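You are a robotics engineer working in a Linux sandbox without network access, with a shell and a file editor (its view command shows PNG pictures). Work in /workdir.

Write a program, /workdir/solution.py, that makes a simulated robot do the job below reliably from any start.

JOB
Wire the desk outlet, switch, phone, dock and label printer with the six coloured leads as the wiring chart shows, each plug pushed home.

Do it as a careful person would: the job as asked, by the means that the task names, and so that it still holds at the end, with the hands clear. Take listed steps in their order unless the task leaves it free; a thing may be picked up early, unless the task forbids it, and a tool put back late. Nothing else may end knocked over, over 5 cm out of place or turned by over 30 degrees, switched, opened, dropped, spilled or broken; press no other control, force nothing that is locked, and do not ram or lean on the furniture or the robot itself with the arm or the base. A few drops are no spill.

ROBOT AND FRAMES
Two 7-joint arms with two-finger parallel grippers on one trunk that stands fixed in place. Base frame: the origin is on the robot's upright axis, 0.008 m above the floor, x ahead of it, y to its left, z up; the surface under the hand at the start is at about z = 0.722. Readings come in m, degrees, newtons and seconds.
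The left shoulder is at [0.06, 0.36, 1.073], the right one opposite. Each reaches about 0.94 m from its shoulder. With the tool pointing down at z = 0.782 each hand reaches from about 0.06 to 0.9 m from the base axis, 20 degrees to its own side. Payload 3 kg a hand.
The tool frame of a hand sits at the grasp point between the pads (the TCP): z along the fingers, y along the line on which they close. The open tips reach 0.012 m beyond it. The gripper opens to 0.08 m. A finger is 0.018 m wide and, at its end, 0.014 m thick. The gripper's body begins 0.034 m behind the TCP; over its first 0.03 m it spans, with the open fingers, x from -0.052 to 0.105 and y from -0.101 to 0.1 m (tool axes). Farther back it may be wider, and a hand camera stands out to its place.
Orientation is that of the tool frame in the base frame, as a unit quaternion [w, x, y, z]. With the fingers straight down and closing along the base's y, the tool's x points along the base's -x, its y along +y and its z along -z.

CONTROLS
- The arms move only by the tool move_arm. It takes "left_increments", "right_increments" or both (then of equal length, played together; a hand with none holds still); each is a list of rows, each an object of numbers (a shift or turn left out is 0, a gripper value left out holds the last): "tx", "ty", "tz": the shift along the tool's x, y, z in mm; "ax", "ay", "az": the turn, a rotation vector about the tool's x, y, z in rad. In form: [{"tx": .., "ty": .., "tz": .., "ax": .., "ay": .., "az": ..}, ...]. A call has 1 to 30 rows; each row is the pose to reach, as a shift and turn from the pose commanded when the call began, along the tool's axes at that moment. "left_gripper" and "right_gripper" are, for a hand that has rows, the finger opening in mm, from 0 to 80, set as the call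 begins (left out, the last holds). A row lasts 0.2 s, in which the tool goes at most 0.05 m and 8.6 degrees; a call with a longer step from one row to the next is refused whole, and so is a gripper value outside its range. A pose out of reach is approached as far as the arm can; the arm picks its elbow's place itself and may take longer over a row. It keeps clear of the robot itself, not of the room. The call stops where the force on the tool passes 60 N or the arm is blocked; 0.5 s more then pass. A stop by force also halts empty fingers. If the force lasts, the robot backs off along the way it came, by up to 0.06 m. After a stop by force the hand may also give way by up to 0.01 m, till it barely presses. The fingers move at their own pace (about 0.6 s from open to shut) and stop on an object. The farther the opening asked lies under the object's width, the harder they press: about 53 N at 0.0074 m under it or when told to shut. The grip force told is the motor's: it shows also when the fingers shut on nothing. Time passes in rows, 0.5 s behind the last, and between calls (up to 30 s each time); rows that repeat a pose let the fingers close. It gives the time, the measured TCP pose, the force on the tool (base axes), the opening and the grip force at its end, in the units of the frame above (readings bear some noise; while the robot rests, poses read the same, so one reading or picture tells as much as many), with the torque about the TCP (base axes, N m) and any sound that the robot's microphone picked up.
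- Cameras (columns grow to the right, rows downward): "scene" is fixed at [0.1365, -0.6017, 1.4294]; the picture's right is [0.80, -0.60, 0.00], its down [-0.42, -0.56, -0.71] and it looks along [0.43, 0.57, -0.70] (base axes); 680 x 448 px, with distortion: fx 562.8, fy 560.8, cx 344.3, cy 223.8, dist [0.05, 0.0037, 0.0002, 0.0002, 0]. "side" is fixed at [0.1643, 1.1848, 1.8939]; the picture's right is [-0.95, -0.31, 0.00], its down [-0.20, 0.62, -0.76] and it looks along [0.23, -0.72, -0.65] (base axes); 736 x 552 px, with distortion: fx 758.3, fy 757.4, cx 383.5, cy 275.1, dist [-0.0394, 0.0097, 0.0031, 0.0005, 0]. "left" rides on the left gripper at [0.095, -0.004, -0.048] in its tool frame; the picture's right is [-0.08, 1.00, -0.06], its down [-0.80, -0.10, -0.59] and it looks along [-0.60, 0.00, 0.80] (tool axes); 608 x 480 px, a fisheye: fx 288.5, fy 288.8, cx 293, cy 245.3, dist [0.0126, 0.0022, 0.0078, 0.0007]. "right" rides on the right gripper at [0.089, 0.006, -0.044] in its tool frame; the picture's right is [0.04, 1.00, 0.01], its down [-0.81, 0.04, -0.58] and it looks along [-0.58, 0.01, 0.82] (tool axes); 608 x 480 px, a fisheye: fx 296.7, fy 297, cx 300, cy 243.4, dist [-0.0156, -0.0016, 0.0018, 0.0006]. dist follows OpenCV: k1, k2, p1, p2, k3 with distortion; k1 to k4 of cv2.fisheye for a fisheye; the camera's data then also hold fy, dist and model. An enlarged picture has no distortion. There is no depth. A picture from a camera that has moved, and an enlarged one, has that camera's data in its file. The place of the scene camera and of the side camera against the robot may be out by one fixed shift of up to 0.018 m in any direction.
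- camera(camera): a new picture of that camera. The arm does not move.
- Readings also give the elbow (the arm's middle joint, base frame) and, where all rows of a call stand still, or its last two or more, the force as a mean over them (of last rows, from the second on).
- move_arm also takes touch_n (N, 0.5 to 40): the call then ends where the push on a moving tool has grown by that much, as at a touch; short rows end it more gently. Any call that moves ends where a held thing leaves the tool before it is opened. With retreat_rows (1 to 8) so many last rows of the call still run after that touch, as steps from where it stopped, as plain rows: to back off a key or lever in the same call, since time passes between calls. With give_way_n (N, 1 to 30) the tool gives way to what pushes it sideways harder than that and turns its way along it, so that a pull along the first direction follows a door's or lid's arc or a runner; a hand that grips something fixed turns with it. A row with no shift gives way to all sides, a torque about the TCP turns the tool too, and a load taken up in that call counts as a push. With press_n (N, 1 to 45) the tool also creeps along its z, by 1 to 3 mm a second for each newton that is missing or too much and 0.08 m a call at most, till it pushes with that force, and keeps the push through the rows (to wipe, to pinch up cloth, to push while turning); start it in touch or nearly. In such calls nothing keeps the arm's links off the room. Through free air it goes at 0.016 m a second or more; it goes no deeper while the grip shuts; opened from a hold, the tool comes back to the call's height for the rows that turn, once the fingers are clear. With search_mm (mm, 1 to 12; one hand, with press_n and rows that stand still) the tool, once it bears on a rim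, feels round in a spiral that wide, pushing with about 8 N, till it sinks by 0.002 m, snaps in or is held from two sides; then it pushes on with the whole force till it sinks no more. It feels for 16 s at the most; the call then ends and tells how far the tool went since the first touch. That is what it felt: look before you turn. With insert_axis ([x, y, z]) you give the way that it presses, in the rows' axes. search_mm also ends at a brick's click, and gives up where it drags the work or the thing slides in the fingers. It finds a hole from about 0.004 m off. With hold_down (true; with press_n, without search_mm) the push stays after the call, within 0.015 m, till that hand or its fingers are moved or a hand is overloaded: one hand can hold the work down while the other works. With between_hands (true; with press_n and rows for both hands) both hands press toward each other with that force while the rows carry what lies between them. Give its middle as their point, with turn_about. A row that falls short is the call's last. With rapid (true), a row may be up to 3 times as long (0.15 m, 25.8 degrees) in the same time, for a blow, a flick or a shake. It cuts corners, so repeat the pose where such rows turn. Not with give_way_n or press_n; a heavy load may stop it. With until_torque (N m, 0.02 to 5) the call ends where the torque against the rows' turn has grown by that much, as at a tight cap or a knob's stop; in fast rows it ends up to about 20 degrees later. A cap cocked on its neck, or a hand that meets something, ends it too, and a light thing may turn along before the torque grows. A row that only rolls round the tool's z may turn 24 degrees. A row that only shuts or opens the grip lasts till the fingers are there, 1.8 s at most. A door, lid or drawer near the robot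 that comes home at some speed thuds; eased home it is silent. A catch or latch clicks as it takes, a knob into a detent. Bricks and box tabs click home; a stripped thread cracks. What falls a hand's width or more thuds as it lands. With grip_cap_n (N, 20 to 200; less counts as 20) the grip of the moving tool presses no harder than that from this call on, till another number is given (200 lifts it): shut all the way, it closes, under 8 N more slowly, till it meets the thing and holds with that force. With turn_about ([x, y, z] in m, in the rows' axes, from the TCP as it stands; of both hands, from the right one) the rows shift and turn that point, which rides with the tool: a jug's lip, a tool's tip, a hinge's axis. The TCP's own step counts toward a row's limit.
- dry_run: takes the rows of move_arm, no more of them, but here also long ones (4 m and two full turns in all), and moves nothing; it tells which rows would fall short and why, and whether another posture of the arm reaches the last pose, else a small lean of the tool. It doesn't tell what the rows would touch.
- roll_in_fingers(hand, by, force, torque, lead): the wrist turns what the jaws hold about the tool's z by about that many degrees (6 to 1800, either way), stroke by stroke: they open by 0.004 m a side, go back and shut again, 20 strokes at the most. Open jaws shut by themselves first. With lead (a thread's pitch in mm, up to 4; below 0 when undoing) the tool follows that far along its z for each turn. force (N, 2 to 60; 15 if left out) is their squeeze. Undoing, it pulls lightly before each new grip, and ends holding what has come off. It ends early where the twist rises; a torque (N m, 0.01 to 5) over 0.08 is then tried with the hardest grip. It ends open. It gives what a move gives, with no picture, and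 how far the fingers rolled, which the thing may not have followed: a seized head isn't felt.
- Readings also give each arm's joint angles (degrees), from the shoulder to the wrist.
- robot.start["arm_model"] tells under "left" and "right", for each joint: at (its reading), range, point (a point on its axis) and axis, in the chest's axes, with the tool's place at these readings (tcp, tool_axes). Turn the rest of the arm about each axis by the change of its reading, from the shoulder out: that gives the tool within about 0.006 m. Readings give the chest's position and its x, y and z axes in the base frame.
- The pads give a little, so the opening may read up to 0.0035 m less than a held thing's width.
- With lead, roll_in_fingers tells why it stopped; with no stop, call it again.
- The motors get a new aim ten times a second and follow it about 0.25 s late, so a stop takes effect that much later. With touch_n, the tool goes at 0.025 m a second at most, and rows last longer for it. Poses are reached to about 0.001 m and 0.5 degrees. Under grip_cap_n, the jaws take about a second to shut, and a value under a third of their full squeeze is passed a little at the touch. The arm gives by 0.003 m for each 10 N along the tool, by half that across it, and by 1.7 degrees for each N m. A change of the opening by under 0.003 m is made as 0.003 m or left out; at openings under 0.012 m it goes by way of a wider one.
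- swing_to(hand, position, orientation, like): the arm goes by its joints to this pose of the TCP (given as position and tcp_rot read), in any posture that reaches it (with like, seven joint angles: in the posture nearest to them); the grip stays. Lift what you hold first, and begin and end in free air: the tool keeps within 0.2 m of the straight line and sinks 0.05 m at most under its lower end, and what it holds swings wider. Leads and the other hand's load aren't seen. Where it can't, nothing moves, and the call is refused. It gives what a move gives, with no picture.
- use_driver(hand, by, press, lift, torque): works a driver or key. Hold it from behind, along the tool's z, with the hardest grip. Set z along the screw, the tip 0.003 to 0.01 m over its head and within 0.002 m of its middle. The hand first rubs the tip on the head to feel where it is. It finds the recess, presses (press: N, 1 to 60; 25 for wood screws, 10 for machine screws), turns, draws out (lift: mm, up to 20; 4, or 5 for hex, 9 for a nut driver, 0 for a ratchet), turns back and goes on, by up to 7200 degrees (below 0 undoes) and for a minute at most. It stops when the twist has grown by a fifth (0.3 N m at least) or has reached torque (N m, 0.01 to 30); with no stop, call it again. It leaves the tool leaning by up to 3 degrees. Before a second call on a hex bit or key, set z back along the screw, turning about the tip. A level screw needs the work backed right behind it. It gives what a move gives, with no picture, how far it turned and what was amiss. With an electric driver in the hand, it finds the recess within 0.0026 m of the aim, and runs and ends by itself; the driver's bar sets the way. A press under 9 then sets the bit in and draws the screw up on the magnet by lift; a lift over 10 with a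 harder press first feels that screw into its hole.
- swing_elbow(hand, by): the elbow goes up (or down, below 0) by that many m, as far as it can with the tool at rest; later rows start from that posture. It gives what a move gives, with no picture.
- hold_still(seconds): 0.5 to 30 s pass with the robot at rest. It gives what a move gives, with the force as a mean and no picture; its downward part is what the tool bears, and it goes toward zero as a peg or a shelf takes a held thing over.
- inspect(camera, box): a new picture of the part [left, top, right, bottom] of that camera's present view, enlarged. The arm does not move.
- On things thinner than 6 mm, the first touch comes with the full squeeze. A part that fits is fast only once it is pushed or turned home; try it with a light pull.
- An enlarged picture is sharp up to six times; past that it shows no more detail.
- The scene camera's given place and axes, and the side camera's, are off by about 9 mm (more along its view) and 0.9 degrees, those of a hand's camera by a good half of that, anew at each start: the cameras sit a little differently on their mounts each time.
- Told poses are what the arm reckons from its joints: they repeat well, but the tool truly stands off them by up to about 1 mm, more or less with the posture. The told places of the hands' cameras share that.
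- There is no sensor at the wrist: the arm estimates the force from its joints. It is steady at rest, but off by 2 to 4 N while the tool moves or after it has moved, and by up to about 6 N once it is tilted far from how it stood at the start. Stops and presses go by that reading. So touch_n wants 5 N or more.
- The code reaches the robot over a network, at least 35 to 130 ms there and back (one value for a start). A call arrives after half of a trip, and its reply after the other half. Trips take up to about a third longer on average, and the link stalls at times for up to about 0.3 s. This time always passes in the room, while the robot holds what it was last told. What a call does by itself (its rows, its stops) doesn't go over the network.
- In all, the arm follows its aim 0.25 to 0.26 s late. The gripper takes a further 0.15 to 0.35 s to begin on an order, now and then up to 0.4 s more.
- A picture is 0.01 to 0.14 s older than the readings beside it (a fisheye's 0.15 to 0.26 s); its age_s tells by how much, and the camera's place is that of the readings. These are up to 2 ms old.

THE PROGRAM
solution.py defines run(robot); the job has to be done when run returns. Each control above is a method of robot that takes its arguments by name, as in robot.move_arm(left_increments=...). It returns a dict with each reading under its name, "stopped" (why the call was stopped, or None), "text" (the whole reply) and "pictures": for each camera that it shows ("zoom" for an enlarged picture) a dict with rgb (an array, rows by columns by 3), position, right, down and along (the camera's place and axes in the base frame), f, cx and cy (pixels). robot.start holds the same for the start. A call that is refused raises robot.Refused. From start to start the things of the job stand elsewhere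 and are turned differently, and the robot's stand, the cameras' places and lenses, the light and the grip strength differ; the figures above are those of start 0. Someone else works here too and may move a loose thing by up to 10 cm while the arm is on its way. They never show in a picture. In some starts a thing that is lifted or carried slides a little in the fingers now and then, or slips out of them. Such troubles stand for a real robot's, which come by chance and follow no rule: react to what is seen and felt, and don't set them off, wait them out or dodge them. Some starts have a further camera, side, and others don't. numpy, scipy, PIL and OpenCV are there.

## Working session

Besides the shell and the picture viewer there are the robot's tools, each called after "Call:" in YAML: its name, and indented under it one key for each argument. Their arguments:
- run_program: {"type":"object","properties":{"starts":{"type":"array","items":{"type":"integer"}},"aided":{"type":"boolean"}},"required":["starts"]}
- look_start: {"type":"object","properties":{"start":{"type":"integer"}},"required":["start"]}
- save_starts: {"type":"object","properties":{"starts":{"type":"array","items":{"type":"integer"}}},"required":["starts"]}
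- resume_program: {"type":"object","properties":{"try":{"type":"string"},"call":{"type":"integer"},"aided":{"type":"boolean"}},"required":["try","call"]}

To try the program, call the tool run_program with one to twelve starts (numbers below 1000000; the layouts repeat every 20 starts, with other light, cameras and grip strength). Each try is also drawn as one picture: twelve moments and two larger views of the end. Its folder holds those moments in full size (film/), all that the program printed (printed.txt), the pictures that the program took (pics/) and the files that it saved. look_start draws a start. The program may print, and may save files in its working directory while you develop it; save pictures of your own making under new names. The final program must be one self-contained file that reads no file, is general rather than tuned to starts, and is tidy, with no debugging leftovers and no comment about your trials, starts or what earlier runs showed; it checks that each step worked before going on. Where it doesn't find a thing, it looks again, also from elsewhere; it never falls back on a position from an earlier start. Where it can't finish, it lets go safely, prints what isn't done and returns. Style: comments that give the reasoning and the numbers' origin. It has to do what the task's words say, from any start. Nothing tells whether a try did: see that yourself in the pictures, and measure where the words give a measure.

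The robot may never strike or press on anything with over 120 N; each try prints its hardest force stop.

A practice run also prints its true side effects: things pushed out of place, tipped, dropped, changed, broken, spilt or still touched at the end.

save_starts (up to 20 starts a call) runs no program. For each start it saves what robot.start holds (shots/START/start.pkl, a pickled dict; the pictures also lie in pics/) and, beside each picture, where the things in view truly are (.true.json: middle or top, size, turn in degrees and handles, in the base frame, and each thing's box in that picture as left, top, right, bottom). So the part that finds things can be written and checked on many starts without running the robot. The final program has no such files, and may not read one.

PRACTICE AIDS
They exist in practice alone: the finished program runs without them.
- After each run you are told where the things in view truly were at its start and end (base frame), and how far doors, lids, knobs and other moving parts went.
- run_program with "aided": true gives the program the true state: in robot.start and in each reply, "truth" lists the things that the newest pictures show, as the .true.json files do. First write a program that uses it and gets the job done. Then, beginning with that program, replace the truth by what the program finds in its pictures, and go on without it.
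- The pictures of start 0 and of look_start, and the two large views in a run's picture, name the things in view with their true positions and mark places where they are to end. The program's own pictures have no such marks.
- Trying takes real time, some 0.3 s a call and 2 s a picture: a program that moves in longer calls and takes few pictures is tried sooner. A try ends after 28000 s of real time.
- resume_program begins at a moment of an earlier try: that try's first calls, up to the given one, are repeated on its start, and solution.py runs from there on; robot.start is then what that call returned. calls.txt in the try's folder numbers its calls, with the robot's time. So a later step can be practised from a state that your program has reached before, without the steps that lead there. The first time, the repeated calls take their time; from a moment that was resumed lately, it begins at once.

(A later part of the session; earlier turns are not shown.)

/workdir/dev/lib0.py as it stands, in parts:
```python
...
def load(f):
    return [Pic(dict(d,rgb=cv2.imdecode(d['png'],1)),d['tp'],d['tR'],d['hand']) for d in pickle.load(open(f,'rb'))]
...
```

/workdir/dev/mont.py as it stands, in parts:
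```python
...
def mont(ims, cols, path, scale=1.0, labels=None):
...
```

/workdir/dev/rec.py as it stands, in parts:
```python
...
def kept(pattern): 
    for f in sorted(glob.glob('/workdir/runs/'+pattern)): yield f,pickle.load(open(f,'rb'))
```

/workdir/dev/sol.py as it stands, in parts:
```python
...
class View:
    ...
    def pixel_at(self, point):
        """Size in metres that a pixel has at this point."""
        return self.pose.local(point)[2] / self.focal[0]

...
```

```bash
cd /workdir && cat src/b_devices.py src/c_chart.py src/m_survey.py; cat dev/m_survey.py dev/rec.py dev/build.sh dev/mont.py
```

```text
# ------------------------------------------------------------------ the devices

# All sizes are in mm at scale 1, measured in calibrated close views; the scale of the kit at
# hand is measured anew. A device's frame stands on the desk under the middle of its front,
# x into the device, y to the left. `place` is where along the row to begin looking for it.
Model = namedtuple("Model", "width depth height ink loose place pitch ports")
MODELS = {
    "OUTLET": Model(94, 75, 63.0, -1, False, 151, 42, (("DATA", "net"), ("POWER", "power"))),
    "SWITCH": Model(130, 84, 55.4, 1, False, 0, 42, (("POWER", "power"), ("UPLINK", "net"), ("PHONE", "net"))),
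    "PHONE": Model(140, 104, 58.0, 1, True, -168, 44, (("NET", "net"), ("AUDIO", "audio"), ("PC", "net"))),
    "DOCK": Model(122, 74, 55.4, 1, False, -325, 40, (("NET", "net"), ("AUDIO", "audio"), ("USB", "usb"))),
    "PRINTER": Model(84, 104, 80.4, -1, True, -470, 0, (("USB", "usb"),)),
}
SOCKET_HEIGHT = 28.0
MOUTHS = {"net": (12.5, 8.9), "usb": (12.8, 5.3), "power": (6.3, 6.3), "audio": (4.3, 4.3)}
# Width and height of the printed words. The names of the ports stand 10.1 mm behind the top's
# front edge and again, a little smaller, 17.3 mm over their sockets; titles stand 26.4 mm behind it.
TITLES = {"OUTLET": (63.8, 11.2), "SWITCH": (65.5, 12.2), "PHONE": (58.7, 12.1), "DOCK": (48.8, 12.1),
          "PRINTER": (57.2, 9.2)}
ON_TOP = {"DATA": (30.4, 8.2), "POWER": (32.0, 6.4), "UPLINK": (32.3, 6.45), "PHONE": (32.4, 6.95),
          "NET": (23.3, 8.4), "AUDIO": (32.6, 7.55), "PC": (15.1, 8.5), "USB": (23.6, 8.45)}
ON_FRONT = {**ON_TOP, "DATA": (28.8, 7.85), "NET": (22.0, 8.0), "PC": (14.3, 8.1), "USB": (22.3, 8.0)}


def draw_word(word, width, height):
    """The word in a bold grotesque like that of the print, stretched to a size in pixels."""
    page = Image.new("L", (110 * len(word), 140))
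    pen, font, x = ImageDraw.Draw(page), ImageFont.load_default(100), 10
    for letter in word:
        pen.text((x, 10), letter, fill=255, font=font, stroke_width=3)
        x += font.getlength(letter) + 4
    glyphs = np.asarray(page.crop(page.getbbox()), np.float32) / 255
    return cv2.resize(glyphs, (width, height), interpolation=cv2.INTER_AREA)


class Print:
    """Words and socket mouths on a flat face, drawn for matching; u runs right, v down, in mm."""

    FINE = 0.1

    def __init__(self, words, ink, mouths=()):
        boxes = np.array([box for _, *box in [*words, *mouths]])
        low = (boxes[:, :2] - boxes[:, 2:] / 2).min(0) - 4
        high = (boxes[:, :2] + boxes[:, 2:] / 2).max(0) + 4
        self.middle, self.size = (low + high) / 2, high - low
        self.low = low
        v, u = np.indices((self.size[::-1] / self.FINE).astype(int)) * self.FINE + low[::-1, None, None]
        self.drawing = np.zeros(u.shape, np.float32)
        self.marks = []
        for word, *box in words:
            left, top = np.rint((np.array(box[:2]) - np.array(box[2:]) / 2 - low) / self.FINE + 0.5).astype(int)
            width, height = np.rint(np.array(box[2:]) / self.FINE).astype(int)
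            self.drawing[top:top + height, left:left + width] = ink * draw_word(word, width, height)
            # Long words count as two marks, so that a single title also fixes the turn.
            halves = (-0.25, 0.25) if box[2] > 45 else (0,)
            self.marks += [(box[0] + k * box[2], box[1], box[2] / len(halves) + 3, box[3] + 3) for k in halves]
        for kind, x, y, width, height in mouths:
            outside = (np.hypot(u - x, v - y) - width / 2 if width == height
                       else np.maximum(abs(u - x) - width / 2, abs(v - y) - height / 2))
            # A mouth is dark with a 0.6 mm grey rim, which stands out only from a dark case.
            self.drawing[outside < 0.6] = 1.0 if ink > 0 else -0.3
            self.drawing[outside < 0] = -0.3 if ink > 0 else -1.0
            self.marks.append((x, y, width + 4, height + 4))
        self.marks = np.array(self.marks)

    def template(self, box, pixel, angle=0.0):
        """The part (u, v, width, height) with pixels of so many mm, turned by an angle."""
        width, height = int(box[2] / pixel) | 1, int(box[3] / pixel) | 1
        linear = turn("z", angle)[:2, :2] * pixel / self.FINE
        offset = (np.array(box[:2]) - self.low) / self.FINE - linear @ [width // 2, height // 2]
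        return cv2.warpAffine(self._softened(round(pixel, 1)), np.c_[linear, offset], (width, height),
                              flags=cv2.INTER_LINEAR | cv2.WARP_INVERSE_MAP)

    @lru_cache(maxsize=None)
    def _softened(self, pixel):
        return blur(self.drawing, 0.7 * pixel / self.FINE)


def contrast(view, sheet):
    """Brightness on a sheet relative to its surroundings, which takes shadows and glare out."""
    light = np.log(view.flatten(sheet).mean(2) + 15)
    return blur(light, 0.6) - blur(light, 4 * MM / sheet.pixel)


def search_print(view, sheet, face, angles, scales):
    """Where on a sheet a print fits best: score, point of its middle, angle, scale."""
    seen, best = contrast(view, sheet), (-1.0,)
    for angle, scale in itertools.product(angles, scales):
        reach = np.abs(turn("z", angle)[:2, :2]) @ face.size
        drawn = face.template([*face.middle, *reach], sheet.pixel / MM / scale, angle)
        drawn -= blur(drawn, 4 * MM / sheet.pixel)
        # The turned print fills only part of its box: the rest mustn't count against it.
        inside = cv2.dilate((abs(drawn) > 0.1).astype(np.float32), np.ones((3, 3)))
        drawn = (drawn - drawn[inside > 0].mean()) * inside
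        energy = cv2.matchTemplate(seen * seen, inside, cv2.TM_CCORR) + inside.sum() * 0.03 ** 2
        score, corner = peak_of(cv2.matchTemplate(seen, drawn, cv2.TM_CCORR) / np.sqrt(energy * (drawn ** 2).sum()))
        if score > best[0]:
            best = (score, sheet.point(corner + np.array(drawn.shape[::-1]) // 2), angle, scale)
    return best


def match_marks(view, face, plane, scale, slack):
    """Pixels of those marks of a print that show within `slack` of where they should, by index.

    `plane` is the print's frame: x right, y down."""
    sheet = Sheet(plane(np.r_[face.middle, 0] * scale * MM), plane.R[:, 0], plane.R[:, 1],
                  *(face.size * scale * MM + 2 * slack), 0.2 * MM)
    seen, found, room = contrast(view, sheet), {}, int(slack / sheet.pixel)
    for index, mark in enumerate(face.marks):
        drawn = face.template(mark, sheet.pixel / MM / scale)
        half = np.array(drawn.shape[::-1]) // 2
        middle = np.rint(sheet.uv(plane(np.r_[mark[:2], 0] * scale * MM))).astype(int)
        (left, top), (right, bottom) = middle - half - room, middle + half + room + 1
        score, place = peak_of(cv2.matchTemplate(seen[top:bottom, left:right], drawn, cv2.TM_CCOEFF_NORMED))
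        point = sheet.point(middle + place - room)
        if score > 0.6 and abs(place - room).max() < room and view.shows(point, 10):
            found[index] = view.project(point)
    return found


class Device:
    def __init__(self, name):
        self.name, self.model = name, MODELS[name]
        self.pose, self.scale = None, 1.0
        ports = self.model.ports
        self.across = [(k - (len(ports) - 1) / 2) * self.model.pitch for k in range(len(ports))]
        self.top = Print([(name, 0, -26.4, *TITLES[name])]
                         + [(port, u, -10.1, *ON_TOP[port]) for (port, _), u in zip(ports, self.across)],
                         self.model.ink)
        self.front = Print([(port, u, -17.3, *ON_FRONT[port]) for (port, _), u in zip(ports, self.across)],
                           self.model.ink,
                           [(kind, u, 0, *MOUTHS[kind]) for (_, kind), u in zip(ports, self.across)])

    def at(self, x, y, z):
        """A point given in the device's frame, in mm at scale 1."""
        return self.pose(np.array([x, y, z]) * self.scale * MM)

    def plane(self, face):
        if face is self.top:
            return Pose(self.at(0, 0, self.model.height), self.pose.R @ [[0, -1, 0], [-1, 0, 0], [0, 0, -1]])
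        return Pose(self.at(0, 0, SOCKET_HEIGHT), self.pose.R @ [[0, 0, 1], [-1, 0, 0], [0, -1, 0]])

    def mark_points(self, face):
        return self.plane(face)(np.c_[face.marks[:, :2], np.zeros(len(face.marks))] * self.scale * MM)

    @property
    def label(self):
        return self.plane(self.top)(np.r_[self.top.middle, 0] * self.scale * MM)

    def socket(self, index):
        return Pose(self.at(0, -self.across[index], SOCKET_HEIGHT), self.pose.R)

    def search(self, view, reach, swing, scales=(1.0,)):
        """Look for the top's print within `reach` and `swing` degrees of the present pose."""
        before = self.pose
        for pixel, angles in ((0.9 * MM, np.arange(-swing, swing + 1, 3.0)), (0.4 * MM, np.arange(-2, 2.1, 0.5))):
            sheet = Sheet.level(self.label, self.pose.yaw, 0.15 + 2 * reach, 0.13 + 2 * reach, pixel)
            score, point, angle, scale = search_print(view, sheet, self.top, angles, self.scale * np.array(scales))
            self.pose = Pose(self.pose.p, turn("z", angle) @ self.pose.R)
            self.pose = self.pose.shifted(point - self.label)
            reach, scales = 0.0, (scale / self.scale,)
        # The right print scores 0.7 and more, other words and clutter under 0.45.
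        self.score = score
        if score < 0.52:
            self.pose = before
        return score >= 0.52

    def sight(self, view, face, slack=3 * MM):
        return view, face, match_marks(view, face, self.plane(face), self.scale, slack)

    def fit(self, sightings, free="xyzt"):
        """Adjust x, y, z, turn and scale, as far as named, to sighted marks; gives the misfit."""
        sightings = [s for s in sightings if s[2]]
        if sum(len(marks) for _, _, marks in sightings) < (len(free) + 2) // 2:
            return np.inf
        pose, scale = self.pose, self.scale

        def misses(values):
            x, y, z, t, s = (dict(zip(free, values)).get(key, 0.0) for key in "xyzts")
            self.pose, self.scale = pose.nudged(np.array([x * MM, y * MM, z * MM, 0, 0, t / 100])), scale + s / 100
            return np.concatenate([np.cross(self.mark_points(face)[list(marks)] - view.pose.p,
                                            view.rays(list(marks.values()))) for view, face, marks in sightings])

        best = least_squares(lambda values: misses(values).ravel() / MM, np.zeros(len(free)),
                             loss="soft_l1", f_scale=0.3)
        return float(np.median(norm(misses(best.x))))


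def fit_mount(sightings):
    """The error of a hand camera's mount that makes all rays to each mark meet, and their miss."""
    marks = sorted({index for _, _, found in sightings for index in found})
    marks = [index for index in marks if sum(index in found for _, _, found in sightings) >= 4]
    seen = np.array([[index in found for index in marks] for _, _, found in sightings])
    rays = np.array([view.rays([found.get(index, view.centre) for index in marks]) @ view.pose.R
                     for view, _, found in sightings])

    def misses(fix):
        cameras = [view.told.nudged(fix) for view, _, _ in sightings]
        along = np.array([ray @ camera.R.T for ray, camera in zip(rays, cameras)])
        origins = np.array([camera.p for camera in cameras])
        across = (np.eye(3) - along[..., None] * along[..., None, :]) * seen[..., None, None]
        points = np.linalg.solve(across.sum(0), np.einsum("kjab,kb->ja", across, origins)[..., None])[..., 0]
        return np.einsum("kjab,kjb->kja", across, points - origins[:, None])[seen]

    best = least_squares(lambda fix: misses(fix).ravel() / MM, np.zeros(6), x_scale=0.01, loss="soft_l1", f_scale=0.4)
    return best.x, float(np.median(norm(misses(best.x))))


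# ------------------------------------------------------------------ the chart

LEADS = {"yellow": "net", "blue": "net", "red": "net", "green": "audio", "black": "power", "white": "usb"}
HUES = {"red": 0, "yellow": 48, "green": 135, "blue": 218}
# The chart leans back 25 degrees behind the row. In mm on it: the boxes of its five titles, and
# the twelve terminals from left to right, whose lines run down from 54 to 69 mm under the titles.
CHART_TITLES = (("OUTLET", -234.0, 0, 68.0, 12.5), ("SWITCH", -119.7, 0, 96.6, 18.0), ("PHONE", 7.0, 0, 89.8, 18.4),
                ("DOCK", 128.6, 0, 73.8, 18.4), ("PRINTER", 228.6, 0, 61.2, 10.0))
CHART_TERMINALS = (-249.0, -217.0, -151.4, -118.9, -86.4, -27.7, 6.3, 40.3, 97.1, 128.1, 159.2, 228.1)


def hue_and_saturation(rgb):
    """Of a float picture that has been divided by the colour of something white or grey."""
    hsv = cv2.cvtColor(np.asarray(rgb, np.float32), cv2.COLOR_RGB2HSV)
    return hsv[..., 0], hsv[..., 1]


def read_chart(view, plane, scale):
    """The two (device, port index) pairs of each colour, or None if the reading makes no sense."""
    titles = Print(CHART_TITLES, -1)
    sheet = Sheet(plane.p, plane.R[:, 0], plane.R[:, 1], 0.75, 0.22, MM)
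    score, middle, angle, size = search_print(view, sheet, titles, np.arange(-3, 3.1, 0.5),
                                              scale * np.arange(0.92, 1.081, 0.008))
    if score < 0.4:
        return None
    axes = plane.R @ turn("z", -angle)
    ports = [(name, index, kind) for name, model in MODELS.items() for index, (_, kind) in enumerate(model.ports)]
    wiring = {colour: [] for colour in LEADS}
    for u, (name, index, kind) in zip(CHART_TERMINALS, ports):
        centre = middle + axes[:, :2] @ ([u, 61.5] - titles.middle) * size * MM
        across = np.median(view.flatten(Sheet(centre, axes[:, 0], axes[:, 1], 24 * MM, 12 * MM, 0.5 * MM)), 0)
        line = across[22:27].mean(0) / np.median(np.r_[across[:10], across[-10:]], 0)
        hue, saturation = (value[0, 0] for value in hue_and_saturation([[line]]))
        if saturation > 0.3 and np.ptp(line) > 0.12:
            colour = min(HUES, key=lambda c: abs(wrap(hue - HUES[c])))
        else:
            colour = "white" if line.mean() > 0.6 else "black"
        if LEADS[colour] == kind:
            wiring[colour].append((name, index))
    return wiring if all(len(ends) == 2 for ends in wiring.values()) else None


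# ------------------------------------------------------------------ getting to know the desk

class Desk:
    """The hands and what they have found out about the desk."""

    def __init__(self, robot):
        self.robot = robot
        reading = robot.hold_still(seconds=0.5)
        self.left, self.right = self.hands = [Hand(robot, name, reading) for name in ("left", "right")]
        self.devices = {name: Device(name) for name in MODELS}
        self.row, self.scale, self.wiring = None, 1.0, None

    @property
    def level(self):
        return self.row.p[2]

    def survey(self):
        self.find_switch()
        self.calibrate(self.left, self.devices["SWITCH"])
        self.take_row()
        self.read_wiring()
        for name in ("OUTLET", "PHONE"):
            self.locate(self.left, self.devices[name])
        self.calibrate(self.right, self.devices["DOCK"])
        self.locate(self.right, self.devices["PRINTER"])

    def take_row(self):
        """The screwed-down switch gives the frame of the row, in which the others are sought."""
        switch = self.devices["SWITCH"]
        self.row, self.scale = switch.pose, switch.scale
        for device in self.devices.values():
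            device.scale = self.scale
            device.pose = Pose(self.row([0, device.model.place * self.scale * MM, 0]), self.row.R)

    def find_switch(self):
        """The switch is the one large blue thing; its print confirms it."""
        switch = self.devices["SWITCH"]
        # The desk's height as the job states it; calibration measures it.
        sheet = Sheet.level([0.65, 0, 0.722 + switch.model.height * MM], 0, 1.4, 0.8, 3 * MM)
        for place in (None, (0.42, 0.2, 1.08), (0.35, 0.35, 1.05), (0.45, 0.13, 1.0)):
            for hand in self.hands:
                if place:
                    hand.move(Pose(np.multiply(place, [1, hand.side, 1]), tool_axes(0)), rest=3)
                top = hand.glance().flatten(sheet, border=cv2.BORDER_CONSTANT) + 3
                hue, saturation = hue_and_saturation(top / np.median(top[top.sum(2) > 60], 0))
                blue = (abs(wrap(hue - HUES["blue"])) < 30) & (saturation > 0.3)
                _, place_on_sheet = peak_of(blur(blue.astype(np.float32), 8))
                spot = sheet.point(place_on_sheet)
                switch.pose = Pose(spot - [0.02, 0, switch.model.height * MM])
                if switch.search(hand.look(spot, 0.11), 0.05, 36, (0.94, 0.97, 1.0, 1.03, 1.06)):
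                    return self.take_row()
        raise Stuck("the switch was not found")

    def park(self, hand):
        """Take a hand out of the other's way, back over the desk's front edge."""
        goal = Pose([0.36, 0.44 * hand.side, 1.0], tool_axes(0))
        if norm(hand.aim.p - goal.p) > 0.02:
            self.travel(hand, goal, alone=False)

    def travel(self, hand, goal, alone=True, rest=3, **options):
        """Move an empty hand by a way that passes over the devices."""
        if alone:
            self.park(self.left if hand is self.right else self.right)
        # The printer's lid is 0.10 m high.
        height = self.level + 0.135
        way = [pose.shifted(UP * (height - pose.p[2])) for pose in (hand.aim, goal) if pose.p[2] < height - MM]
        return hand.move(*way, goal, rest=rest, **options)

    def spot(self, hand, device, scales=(1.0,)):
        """Find a device by its top, from one side after the other; gives the picture."""
        for yaw, elevation in ((0, 62), (25, 55), (-25, 55), (0, 45)):
            self.travel(hand, hand.viewpoint(device.label, 0.26, self.row.yaw + yaw, elevation, 0), grip=0.08)
            if device.search(hand.look(device.label, 0.17), 0.11, 45, scales):
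                view = hand.look(device.label, 0.08)
                if device.search(view, 0.0, 3, scales):
                    return view
        raise Stuck(f"the {device.name.lower()} was not found")

    def locate(self, hand, device):
        device.fit([device.sight(self.spot(hand, device), device.top)], "xyt")

    def calibrate(self, hand, device):
        """The camera sits some 5 mm off its told place. Views of one fixed print, with the wrist
        turned about all three axes, give that error, and then the desk's height and the scale."""
        scales = (0.94, 0.97, 1.0, 1.03, 1.06)
        self.spot(hand, device, scales)
        views = []
        for distance, yaw, elevation, lean, roll in (
                (0.25, 0, 60, 0, 0), (0.23, 40, 55, 0, 0), (0.22, 0, 55, 0, 24), (0.23, -40, 55, 0, 0),
                (0.22, 0, 55, 0, -24), (0.22, 0, 70, -18, 0), (0.2, 0, 38, 24, 0), (0.18, 28, 38, 8, 0),
                (0.18, -28, 38, 8, 0), (0.17, 0, 42, 0, 0)):
            hand.move(hand.viewpoint(device.label, distance, device.pose.yaw + yaw, elevation, lean, roll), rest=4)
            views.append(hand.look(device.at(8, 0, 45), 0.075))
        for _ in range(2):
            views = [View(view.shot, hand.fix) for view in views]
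            sightings = [device.sight(view, device.top) for view in views if device.search(view, 0.02, 3, scales)]
            if len(sightings) < 7:
                raise Stuck(f"the {hand.name} camera could not be calibrated")
            hand.fix, miss = fit_mount(sightings)
            device.fit([(View(view.shot, hand.fix), face, marks) for view, face, marks in sightings], "xyzts")
            scales = (1.0,)
        low = [View(view.shot, hand.fix) for view in views[-4:]]
        misfit = device.fit([device.sight(view, face) for view in low for face in (device.top, device.front)], "xyzts")
        if max(miss, misfit) > MM:
            raise Stuck(f"the {hand.name} camera's calibration doesn't add up")
        return miss, misfit

    def read_wiring(self):
        axes = self.row.R @ turn("y", 25) @ [[0, 0, 1], [-1, 0, 0], [0, -1, 0]]
        plane = Pose(self.row(np.array([210.6, -155.3, 244.7]) * self.scale * MM), axes)
        for hand, yaw, elevation in ((self.left, -10, 14), (self.left, 0, 22), (self.right, 10, 14)):
            self.travel(hand, hand.viewpoint(plane.p, 0.42, self.row.yaw + yaw, elevation, 30), grip=0.08)
            self.wiring = read_chart(hand.look(plane.p, 0.31), plane, self.scale)
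            if self.wiring:
                return
        raise Stuck("the wiring chart could not be read")
def run(robot):
    t=time.time(); d=Desk(robot)
    oc=Desk.calibrate
    def cal(self,h,dev):
        r=oc(self,h,dev); print('cal',h.name,np.round(np.array(r)*1000,2),h.fix[:3]*1000,np.degrees(h.fix[3:]),'scale %.4f z %.4f'%(dev.scale,dev.pose.p[2]))
    Desk.calibrate=cal
    rc=sol.read_chart
    def r2(v,p,s): keep('chart',view=v,plane=p,scale=s); r=rc(v,p,s); print('chart',bool(r)); return r
    sol.read_chart=r2
    d.survey()
    print('row',d.row.p,round(d.row.yaw,2))
    for n,v in d.devices.items(): print(n,np.round(d.row.local(v.pose.p)/d.scale*1000,1),round(v.pose.yaw-d.row.yaw,2))
    views=[]
    for h,ys in ((d.right,(-0.5,-0.38,-0.26)),(d.left,(-0.14,-0.02,0.1,0.2))):
        for y in ys:
            P=d.row([-0.14,y,0]); ok=d.travel(h,h.viewpoint(P,0.3,d.row.yaw,85,-20))
            if not ok: print(h.reading['text'].splitlines()[:2],h.reading['stopped'])
            views.append(h.look(P,0.165))
    keep('survey',desk=d,views=views,truth=robot.start.get('truth'))
    print('t',round(time.time()-t))
import sol, pickle, os, cv2, numpy as np, copyreg, time, glob, functools
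np.set_printoptions(precision=4,suppress=True,linewidth=170)
def _mkview(d,png,p,R):
    v=sol.View(dict(d,rgb=cv2.imdecode(png,1))); v.pose=sol.Pose(p,R); return v
def _redview(v):
    if not hasattr(v,'png'): v.png=cv2.imencode('.png',v.rgb)[1]
    return _mkview,({k:x for k,x in v.shot.items() if k!='rgb'},v.png,v.pose.p,v.pose.R)
copyreg.pickle(sol.View,_redview)
_devs={}
def _mkdev(name,pose,scale):
    import copy
    if name not in _devs: _devs[name]=sol.Device(name)
    d=copy.copy(_devs[name]); d.pose,d.scale=pose,scale; return d
copyreg.pickle(sol.Device,lambda d:(_mkdev,(d.name,d.pose,d.scale)))
def _state(o): return {k:v for k,v in o.__dict__.items() if k not in('robot','lens','reading','views')}
sol.Hand.__getstate__=_state; sol.Desk.__getstate__=_state
_n=[0]
def keep(tag,**kw):
    os.makedirs('keep',exist_ok=True); _n[0]+=1
    pickle.dump(kw,open(f'keep/{_n[0]:03d}_{tag}.pkl','wb')); return _n[0]
def kept(pattern): 
    for f in sorted(glob.glob('/workdir/runs/'+pattern)): yield f,pickle.load(open(f,'rb'))
#!/bin/bash
# build.sh            -> final single file solution.py
# build.sh main.py    -> dev solution.py importing a snapshot of sol.py + rec.py, with main.py's run()
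cd /workdir; cat src/*.py > dev/sol.py
python3 -c "import ast;ast.parse(open('dev/sol.py').read())" || exit 1
if [ -n "$1" ]; then
  h=$(cat dev/sol.py dev/rec.py | md5sum | cut -c1-8); mkdir -p dev/snap/$h; cp dev/sol.py dev/rec.py dev/snap/$h/
  (echo "import sys; sys.path.insert(0,'/workdir/dev/snap/$h')"; echo "import sol, rec; from sol import *; from rec import *"; cat "$1") > solution.py
else cp dev/sol.py solution.py; fi
import cv2, numpy as np
def mont(ims, cols, path, scale=1.0, labels=None):
    ims=[cv2.imread(i) if isinstance(i,str) else i for i in ims]
    ims=[cv2.resize(i,None,fx=scale,fy=scale,interpolation=cv2.INTER_AREA if scale<1 else cv2.INTER_CUBIC) if scale!=1 else i.copy() for i in ims]
    h=max(i.shape[0] for i in ims); w=max(i.shape[1] for i in ims)
    rows=(len(ims)+cols-1)//cols
    out=np.zeros((rows*h,cols*w,3),np.uint8)
    for k,i in enumerate(ims):
        if i.ndim==2: i=cv2.cvtColor(i,cv2.COLOR_GRAY2BGR)
        i=np.ascontiguousarray(i)
        if labels: cv2.putText(i,str(labels[k]),(4,16),0,0.5,(0,255,255),1)
        out[(k//cols)*h:(k//cols)*h+i.shape[0],(k%cols)*w:(k%cols)*w+i.shape[1]]=i
    cv2.imwrite(path,out)
```

```bash
cd /workdir && for s in 0 1 2 3; do echo == $s; cat runs/009_start$s/printed.txt; done; ls runs/009_start0 runs/009_start0/keep; head -50 runs/009_start0/calls.txt
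```

```text
== 0
cal left [0.1  0.16] [ 2.0759  1.4919 -5.261 ] [ 0.1481 -0.4139  0.1253] scale 1.0293 z 0.7225
chart True
cal right [0.1 0.2] [ 7.3345  4.4054 -0.3628] [-0.2775 -0.5629  0.4363] scale 1.0234 z 0.7228
row [0.6501 0.0734 0.7225] -9.94
OUTLET [ -0.9 150.5   0. ] 0.15
SWITCH [0. 0. 0.] 0.0
PHONE [ -12.3 -161.7    0. ] 9.69
DOCK [  -0.1 -325.6    0.3] -0.04
PRINTER [   0.7 -470.1    0. ] 1.04
t 89
== 1
cal left [0.14 0.19] [-2.0119  2.9779 -6.0007] [ 0.4179  0.2335 -0.1767] scale 1.0160 z 0.7284
chart True
cal right [0.12 0.21] [ -4.8739  -1.1813 -12.7403] [ 0.1575  0.1169 -0.0173] scale 1.0197 z 0.7272
row [0.5619 0.2521 0.7284] 12.94
OUTLET [  0.2 152.4   0. ] 0.09
SWITCH [0. 0. 0.] 0.0
PHONE [  -7.8 -191.4    0. ] -1.4
DOCK [  -3.1 -330.7   -1.2] -0.22
PRINTER [ -44.4 -421.4    0. ] -41.71
t 92
== 2
cal left [0.2  0.21] [-4.3071  5.8841  1.613 ] [ 0.5413 -0.1351  0.3054] scale 0.9641 z 0.7391
chart True
cal right [0.11 0.21] [ 2.9112  1.1444 -3.4003] [-0.4504 -0.6169  0.1981] scale 0.9739 z 0.7358
row [0.7775 0.1202 0.7391] -6.54
OUTLET [ -0.5 160.5   0. ] 0.17
SWITCH [0. 0. 0.] 0.0
PHONE [ -10.1 -201.     0. ] -1.2
DOCK [   0.  -347.4   -3.4] -0.4
PRINTER [ -23.1 -484.9    0. ] 8.21
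t 87
== 3
cal left [0.14 0.23] [-1.6951  6.1399  5.2861] [-0.5184 -0.0026 -0.0965] scale 0.9968 z 0.7226
chart True
cal right [0.08 0.19] [-0.5177 -4.126  -9.7191] [-0.1824 -0.193  -0.0558] scale 0.9964 z 0.7225
row [0.7159 0.0079 0.7226] -11.02
OUTLET [ -0.4 155.5   0. ] 0.12
SWITCH [0. 0. 0.] 0.0
PHONE [  -5.9 -171.1    0. ] -7.19
DOCK [  -0.5 -335.    -0.1] -0.14
PRINTER [ -14.8 -443.3    0. ] 1.88
t 86
runs/009_start0:
calls.txt
film
film.png
keep
pics
printed.txt
solution.py

runs/009_start0/keep:
001_chart.pkl
002_survey.pkl
1 1.1 s hold_still
2 1.1 s camera
3 1.2 s camera
4 1.3 s camera
5 1.4 s inspect
6 4.1 s move_arm
7 6.1 s move_arm
8 6.2 s inspect
9 6.7 s inspect
10 8.3 s move_arm
11 8.4 s inspect
12 11.0 s move_arm
13 11.0 s inspect
14 13.8 s move_arm
15 13.9 s inspect
16 16.6 s move_arm
17 16.7 s inspect
18 19.5 s move_arm
19 19.6 s inspect
20 21.7 s move_arm
21 21.8 s inspect
22 24.4 s move_arm
23 24.4 s inspect
24 26.8 s move_arm
25 26.9 s inspect
26 29.9 s move_arm
27 29.9 s inspect
28 32.1 s move_arm
29 32.1 s inspect
30 36.8 s move_arm
31 36.9 s inspect
32 41.5 s move_arm
33 41.5 s inspect
34 41.8 s inspect
35 44.8 s move_arm
36 44.8 s inspect
37 45.0 s inspect
38 49.3 s move_arm
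39 52.1 s move_arm
40 52.1 s inspect
41 52.6 s inspect
42 54.2 s move_arm
43 54.3 s inspect
44 56.9 s move_arm
45 57.0 s inspect
46 59.7 s move_arm
47 59.8 s inspect
48 62.6 s move_arm
49 62.6 s inspect
50 65.4 s move_arm
```

View /workdir/start0/pics/000_scene.png

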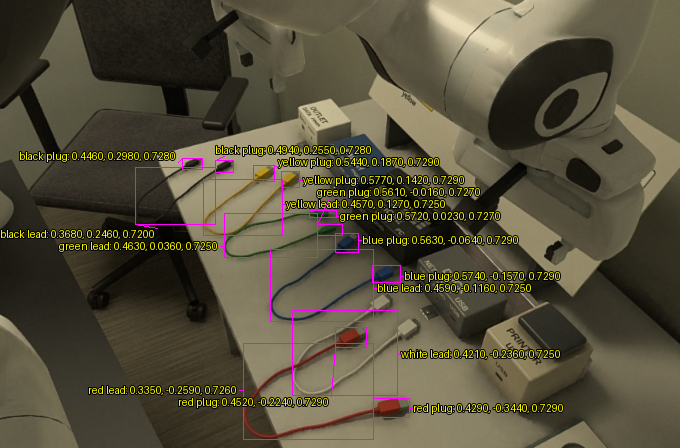

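```bash
cd /workdir && cat > dev/t2.py <<'E'
import sys; sys.path.insert(0,'/workdir/dev')
from rec import *; from sol import *; from mont import mont
for f,d in kept('009_start1/keep/*survey*'):
    mont([v.rgb[...,::-1] for v in d['views'][::-1]],4,'v/a.png',0.75)
    print([round(v.pixel_at(d['desk'].row([-0.14,0,0]))*1000,2) for v in d['views']])
E
python3 dev/t2.py
```

```text
Traceback (most recent call last):
  File "/workdir/dev/t2.py", line 3, in <module>
    for f,d in kept('009_start1/keep/*survey*'):
               ~~~~^^^^^^^^^^^^^^^^^^^^^^^^^^^^
  File "/workdir/dev/rec.py", line 22, in kept
    for f in sorted(glob.glob('/workdir/runs/'+pattern)): yield f,pickle.load(open(f,'rb'))
                                                                  ~~~~~~~~~~~^^^^^^^^^^^^^^
  File "/workdir/dev/rec.py", line 13, in _mkdev
    d=copy.copy(_devs[name]); d.pose,d.scale=pose,scale; return d
  File "/workdir/dev/rec.py", line 13, in _mkdev
    d=copy.copy(_devs[name]); d.pose,d.scale=pose,scale; return d
  File "/workdir/dev/rec.py", line 13, in _mkdev
    d=copy.copy(_devs[name]); d.pose,d.scale=pose,scale; return d
  File "/workdir/dev/rec.py", line 13, in _mkdev
    d=copy.copy(_devs[name]); d.pose,d.scale=pose,scale; return d
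  File "/workdir/dev/rec.py", line 13, in _mkdev
    d=copy.copy(_devs[name]); d.pose,d.scale=pose,scale; return d
  File "/workdir/dev/rec.py", line 13, in _mkdev
    d=copy.copy(_devs[name]); d.pose,d.scale=pose,scale; return d
  File "/workdir/dev/rec.py", line 13, in _mkdev
    d=copy.copy(_devs[name]); d.pose,d.scale=pose,scale; return d
  File "/workdir/dev/rec.py", line 13, in _mkdev
    d=copy.copy(_devs[name]); d.pose,d.scale=pose,scale; return d
  File "/workdir/dev/rec.py", line 13, in _mkdev
    d=copy.copy(_devs[name]); d.pose,d.scale=pose,scale; return d
  File "/workdir/dev/rec.py", line 13, in _mkdev
    d=copy.copy(_devs[name]); d.pose,d.scale=pose,scale; return d
  File "/workdir/dev/rec.py", line 13, in _mkdev
    d=copy.copy(_devs[name]); d.pose,d.scale=pose,scale; return d
  File "/workdir/dev/rec.py", line 13, in _mkdev
    d=copy.copy(_devs[name]); d.pose,d.scale=pose,scale; return d
  File "/workdir/dev/rec.py", line 13, in _mkdev
    d=copy.copy(_devs[name]); d.pose,d.scale=pose,scale; return d
  File "/workdir/dev/rec.py", line 13, in _mkdev
    d=copy.copy(_devs[name]); d.pose,d.scale=pose,scale; return d
  File "/workdir/dev/rec.py", line 13, in _mkdev
    d=copy.copy(_devs[name]); d.pose,d.scale=pose,scale; return d
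  File "/workdir/dev/rec.py", line 13, in _mkdev
    d=copy.copy(_devs[name]); d.pose,d.scale=pose,scale; return d
  File "/workdir/dev/rec.py", line 13, in _mkdev
    d=copy.copy(_devs[name]); d.pose,d.scale=pose,scale; return d
  File "/workdir/dev/rec.py", line 13, in _mkdev
    d=copy.copy(_devs[name]); d.pose,d.scale=pose,scale; return d
  File "/workdir/dev/rec.py", line 13, in _mkdev
    d=copy.copy(_devs[name]); d.pose,d.scale=pose,scale; return d
  File "/workdir/dev/rec.py", line 13, in _mkdev
    d=copy.copy(_devs[name]); d.pose,d.scale=pose,scale; return d
  File "/workdir/dev/rec.py", line 13, in _mkdev
    d=copy.copy(_devs[name]); d.pose,d.scale=pose,scale; return d
  File "/workdir/dev/rec.py", line 13, in _mkdev
    d=copy.copy(_devs[name]); d.pose,d.scale=pose,scale; return d
  File "/workdir/dev/rec.py", line 13, in _mkdev
    d=copy.copy(_devs[name]); d.pose,d.scale=pose,scale; return d
  File "/workdir/dev/rec.py", line 13, in _mkdev
    d=copy.copy(_devs[name]); d.pose,d.scale=pose,scale; return d
  File "/workdir/dev/rec.py", line 13, in _mkdev
    d=copy.copy(_devs[name]); d.pose,d.scale=pose,scale; return d
  File "/workdir/dev/rec.py", line 13, in _mkdev
    d=copy.copy(_devs[name]); d.pose,d.scale=pose,scale; return d
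  File "/workdir/dev/rec.py", line 13, in _mkdev
    d=copy.copy(_devs[name]); d.pose,d.scale=pose,scale; return d
  File "/workdir/dev/rec.py", line 13, in _mkdev
    d=copy.copy(_devs[name]); d.pose,d.scale=pose,scale; return d
  File "/workdir/dev/rec.py", line 13, in _mkdev
    d=copy.copy(_devs[name]); d.pose,d.scale=pose,scale; return d
  File "/workdir/dev/rec.py", line 13, in _mkdev
    d=copy.copy(_devs[name]); d.pose,d.scale=pose,scale; return d
  File "/workdir/dev/rec.py", line 13, in _mkdev
    d=copy.copy(_devs[name]); d.pose,d.scale=pose,scale; return d
  File "/workdir/dev/rec.py", line 13, in _mkdev
    d=copy.copy(_devs[name]); d.pose,d.scale=pose,scale; return d
  File "/workdir/dev/rec.py", line 13, in _mkdev
    d=copy.copy(_devs[name]); d.pose,d.scale=pose,scale; return d
  File "/workdir/dev/rec.py", line 13, in _mkdev
    d=copy.copy(_devs[name]); d.pose,d.scale=pose,scale; return d
  File "/workdir/dev/rec.py", line 13, in _mkdev
    d=copy.copy(_devs[name]); d.pose,d.scale=pose,scale; return d
  File "/workdir/dev/rec.py", line 13, in _mkdev
    d=copy.copy(_devs[name]); d.pose,d.scale=pose,scale; return d
  File "/workdir/dev/rec.py", line 13, in _mkdev
    d=copy.copy(_devs[name]); d.pose,d.scale=pose,scale; return d
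< truncated lines 227-1782 >
...ore/wj1f56qky4pmjc7l0r6b6l7whnnw7hp6-python3-3.13.15/lib/python3.13/copy.py", line 254, in _reconstruct
    y = func(*args)
  File "/workdir/dev/rec.py", line 13, in _mkdev
    d=copy.copy(_devs[name]); d.pose,d.scale=pose,scale; return d
    return _reconstruct(x, None, *rv)
    y = func(*args)
  File "/workdir/dev/rec.py", line 13, in _mkdev
    d=copy.copy(_devs[name]); d.pose,d.scale=pose,scale; return d
    return _reconstruct(x, None, *rv)
    y = func(*args)
  File "/workdir/dev/rec.py", line 13, in _mkdev
    d=copy.copy(_devs[name]); d.pose,d.scale=pose,scale; return d
    return _reconstruct(x, None, *rv)
    y = func(*args)
  File "/workdir/dev/rec.py", line 13, in _mkdev
    d=copy.copy(_devs[name]); d.pose,d.scale=pose,scale; return d
    return _reconstruct(x, None, *rv)
    y = func(*args)
  File "/workdir/dev/rec.py", line 13, in _mkdev
    d=copy.copy(_devs[name]); d.pose,d.scale=pose,scale; return d
    return _reconstruct(x, None, *rv)
    y = func(*args)
  File "/workdir/dev/rec.py", line 13, in _mkdev
    d=copy.copy(_devs[name]); d.pose,d.scale=pose,scale; return d
    return _reconstruct(x, None, *rv)
    y = func(*args)
  File "/workdir/dev/rec.py", line 13, in _mkdev
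    d=copy.copy(_devs[name]); d.pose,d.scale=pose,scale; return d
    return _reconstruct(x, None, *rv)
    y = func(*args)
  File "/workdir/dev/rec.py", line 13, in _mkdev
    d=copy.copy(_devs[name]); d.pose,d.scale=pose,scale; return d
    return _reconstruct(x, None, *rv)
    y = func(*args)
  File "/workdir/dev/rec.py", line 13, in _mkdev
    d=copy.copy(_devs[name]); d.pose,d.scale=pose,scale; return d
    return _reconstruct(x, None, *rv)
    y = func(*args)
  File "/workdir/dev/rec.py", line 13, in _mkdev
    d=copy.copy(_devs[name]); d.pose,d.scale=pose,scale; return d
    return _reconstruct(x, None, *rv)
    y = func(*args)
  File "/workdir/dev/rec.py", line 13, in _mkdev
    d=copy.copy(_devs[name]); d.pose,d.scale=pose,scale; return d
    return _reconstruct(x, None, *rv)
    y = func(*args)
  File "/workdir/dev/rec.py", line 13, in _mkdev
    d=copy.copy(_devs[name]); d.pose,d.scale=pose,scale; return d
    return _reconstruct(x, None, *rv)
    y = func(*args)
  File "/workdir/dev/rec.py", line 13, in _mkdev
    d=copy.copy(_devs[name]); d.pose,d.scale=pose,scale; return d
    return _reconstruct(x, None, *rv)
    y = func(*args)
  File "/workdir/dev/rec.py", line 13, in _mkdev
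    d=copy.copy(_devs[name]); d.pose,d.scale=pose,scale; return d
    return _reconstruct(x, None, *rv)
    y = func(*args)
  File "/workdir/dev/rec.py", line 13, in _mkdev
    d=copy.copy(_devs[name]); d.pose,d.scale=pose,scale; return d
    return _reconstruct(x, None, *rv)
    y = func(*args)
  File "/workdir/dev/rec.py", line 13, in _mkdev
    d=copy.copy(_devs[name]); d.pose,d.scale=pose,scale; return d
    return _reconstruct(x, None, *rv)
    y = func(*args)
  File "/workdir/dev/rec.py", line 13, in _mkdev
    d=copy.copy(_devs[name]); d.pose,d.scale=pose,scale; return d
    return _reconstruct(x, None, *rv)
    y = func(*args)
  File "/workdir/dev/rec.py", line 13, in _mkdev
    d=copy.copy(_devs[name]); d.pose,d.scale=pose,scale; return d
    return _reconstruct(x, None, *rv)
    y = func(*args)
  File "/workdir/dev/rec.py", line 13, in _mkdev
    d=copy.copy(_devs[name]); d.pose,d.scale=pose,scale; return d
    return _reconstruct(x, None, *rv)
    y = func(*args)
  File "/workdir/dev/rec.py", line 13, in _mkdev
    d=copy.copy(_devs[name]); d.pose,d.scale=pose,scale; return d
    return _reconstruct(x, None, *rv)
    y = func(*args)
  File "/workdir/dev/rec.py", line 13, in _mkdev
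    d=copy.copy(_devs[name]); d.pose,d.scale=pose,scale; return d
    return _reconstruct(x, None, *rv)
    y = func(*args)
  File "/workdir/dev/rec.py", line 13, in _mkdev
    d=copy.copy(_devs[name]); d.pose,d.scale=pose,scale; return d
    return _reconstruct(x, None, *rv)
    y = func(*args)
  File "/workdir/dev/rec.py", line 13, in _mkdev
    d=copy.copy(_devs[name]); d.pose,d.scale=pose,scale; return d
    return _reconstruct(x, None, *rv)
    y = func(*args)
  File "/workdir/dev/rec.py", line 13, in _mkdev
    d=copy.copy(_devs[name]); d.pose,d.scale=pose,scale; return d
    return _reconstruct(x, None, *rv)
    y = func(*args)
  File "/workdir/dev/rec.py", line 13, in _mkdev
    d=copy.copy(_devs[name]); d.pose,d.scale=pose,scale; return d
    return _reconstruct(x, None, *rv)
    y = func(*args)
  File "/workdir/dev/rec.py", line 13, in _mkdev
    d=copy.copy(_devs[name]); d.pose,d.scale=pose,scale; return d
    return _reconstruct(x, None, *rv)
    y = func(*args)
  File "/workdir/dev/rec.py", line 13, in _mkdev
    d=copy.copy(_devs[name]); d.pose,d.scale=pose,scale; return d
    return _reconstruct(x, None, *rv)
    y = func(*args)
  File "/workdir/dev/rec.py", line 13, in _mkdev
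    d=copy.copy(_devs[name]); d.pose,d.scale=pose,scale; return d
    return _reconstruct(x, None, *rv)
    y = func(*args)
  File "/workdir/dev/rec.py", line 13, in _mkdev
    d=copy.copy(_devs[name]); d.pose,d.scale=pose,scale; return d
    return _reconstruct(x, None, *rv)
    y = func(*args)
  File "/workdir/dev/rec.py", line 13, in _mkdev
    d=copy.copy(_devs[name]); d.pose,d.scale=pose,scale; return d
    return _reconstruct(x, None, *rv)
    y = func(*args)
  File "/workdir/dev/rec.py", line 13, in _mkdev
    d=copy.copy(_devs[name]); d.pose,d.scale=pose,scale; return d
    return _reconstruct(x, None, *rv)
    y = func(*args)
  File "/workdir/dev/rec.py", line 13, in _mkdev
    d=copy.copy(_devs[name]); d.pose,d.scale=pose,scale; return d
    return _reconstruct(x, None, *rv)
    y = func(*args)
  File "/workdir/dev/rec.py", line 13, in _mkdev
    d=copy.copy(_devs[name]); d.pose,d.scale=pose,scale; return d
    return _reconstruct(x, None, *rv)
    y = func(*args)
  File "/workdir/dev/rec.py", line 13, in _mkdev
    d=copy.copy(_devs[name]); d.pose,d.scale=pose,scale; return d
    return _reconstruct(x, None, *rv)
    y = func(*args)
  File "/workdir/dev/rec.py", line 13, in _mkdev
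    d=copy.copy(_devs[name]); d.pose,d.scale=pose,scale; return d
    return _reconstruct(x, None, *rv)
    y = func(*args)
  File "/workdir/dev/rec.py", line 13, in _mkdev
    d=copy.copy(_devs[name]); d.pose,d.scale=pose,scale; return d
    return _reconstruct(x, None, *rv)
    y = func(*args)
  File "/workdir/dev/rec.py", line 13, in _mkdev
    d=copy.copy(_devs[name]); d.pose,d.scale=pose,scale; return d
    rv = reductor(x)
RecursionError: maximum recursion depth exceeded
```

View /workdir/v/a.png

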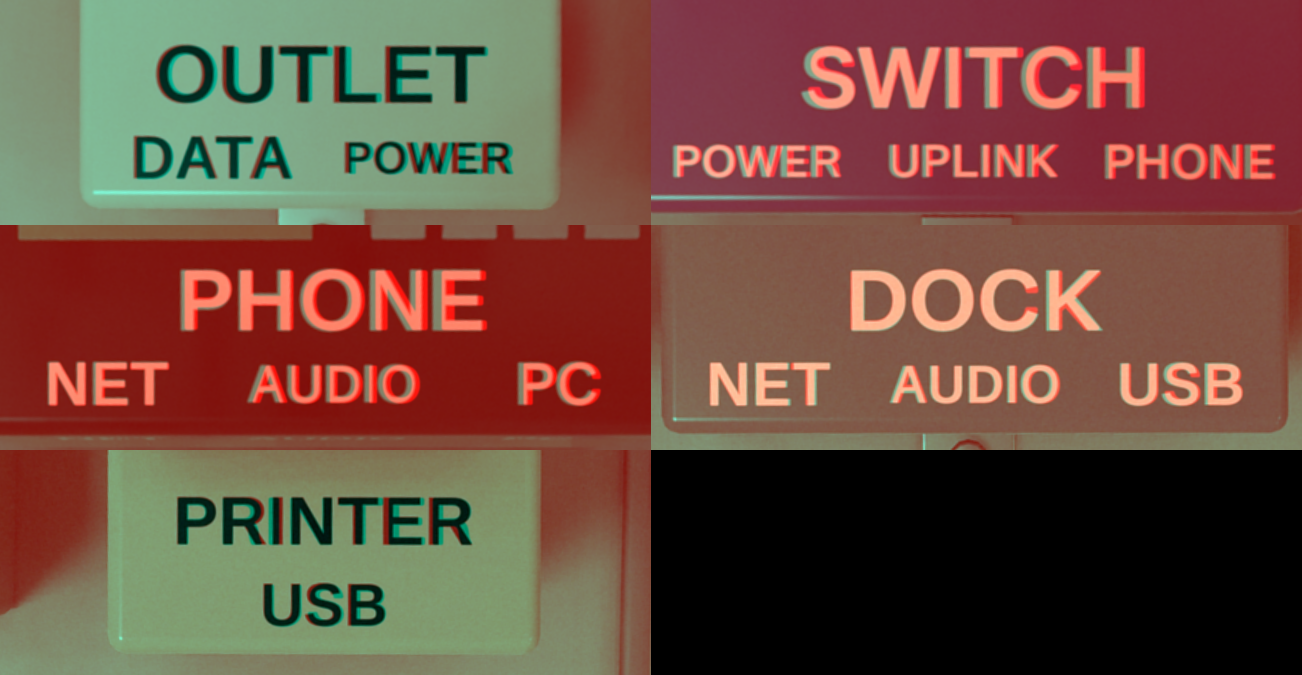

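```bash
cd /workdir && sed -i 's/d=copy.copy(_devs\[name\]); d.pose/d=object.__new__(sol.Device); d.__dict__.update(_devs[name].__dict__); d.pose/' dev/rec.py && echo "sys.tracebacklimit=6" >> dev/rec.py && sed -i '1s/^import sol,/import sys, sol,/' dev/rec.py && python3 dev/t2.py 2>&1 | tail -12
```

```text
[np.float64(0.61), np.float64(0.62), np.float64(0.62), np.float64(0.64), np.float64(0.64), np.float64(0.65), np.float64(0.66)]
```

View /workdir/v/a.png

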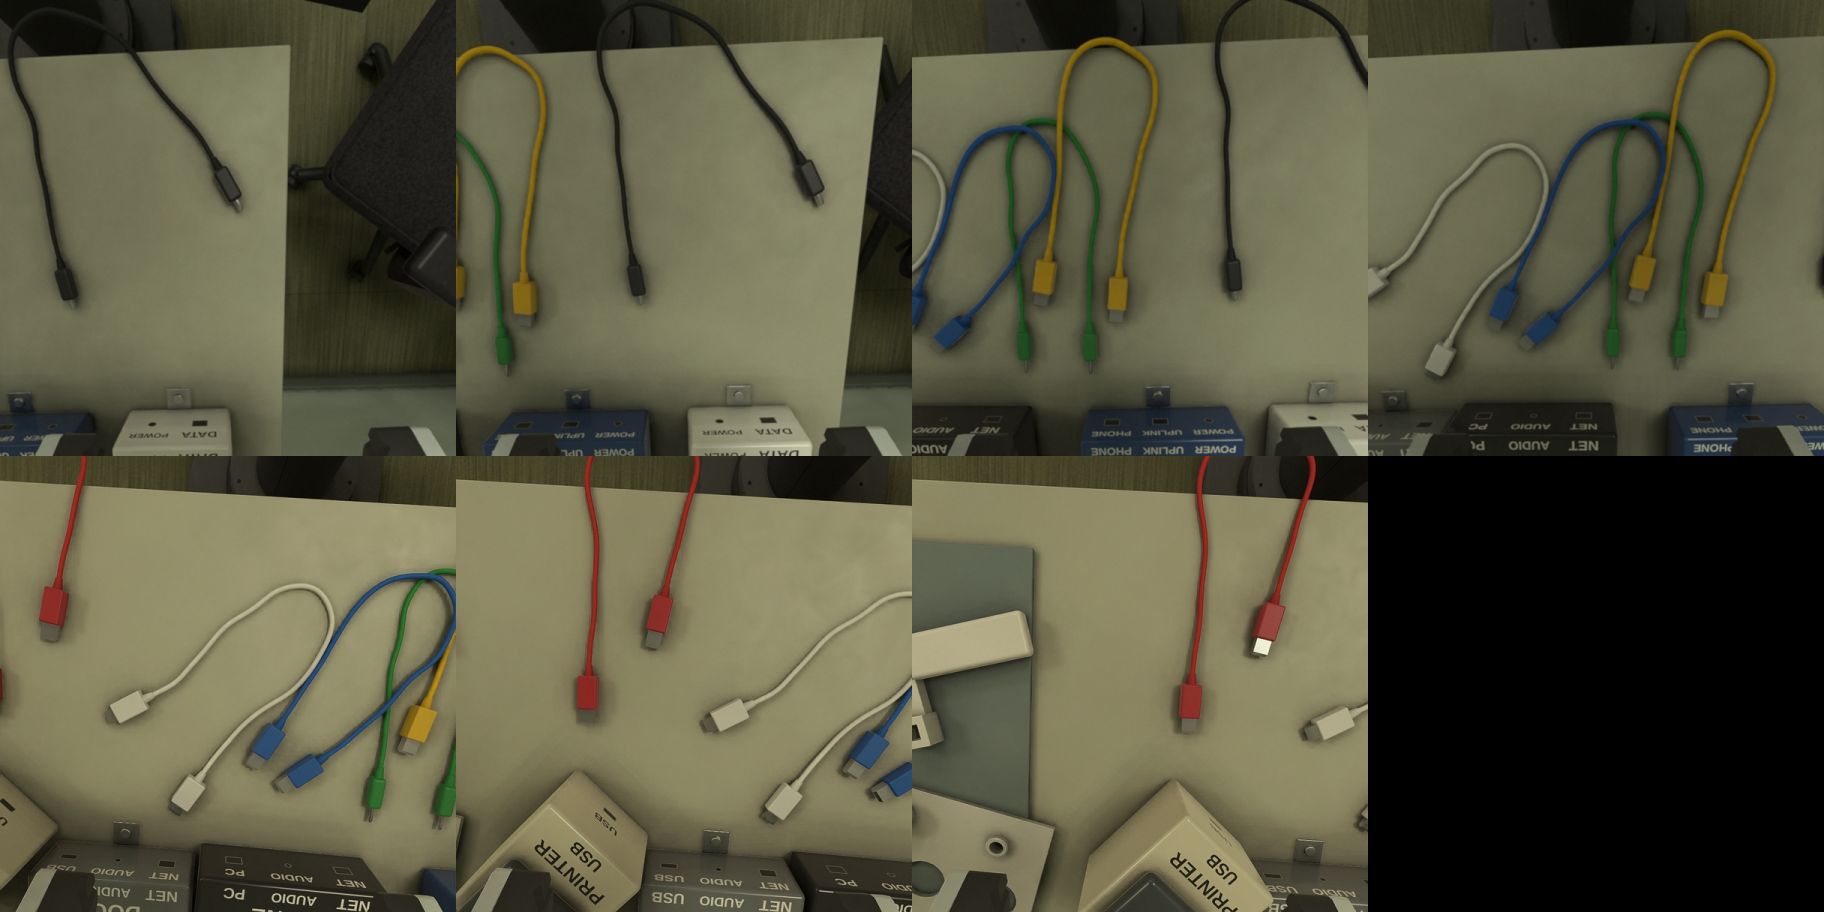

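```bash
cd /workdir && cat > dev/t2.py <<'E'
import sys; sys.path.insert(0,'/workdir/dev')
from rec import *; from sol import *; from mont import mont
P=pickle.load(open('runs/007_start0/pics.pkl','rb'))
Q=pickle.load(open('runs/006_start0/pics.pkl','rb'))
print(len(P),len(Q))
ims=[cv2.imdecode(d['png'],1)[::-1,::-1,::-1] for d in [P[k] for k in (2,3,6,7,10,11,14,15,16,17)]+Q[-7:-2]]
mont(ims,5,'v/a.png',0.55)
E
python3 dev/t2.py 2>&1 | tail
```

```text
23 17
```

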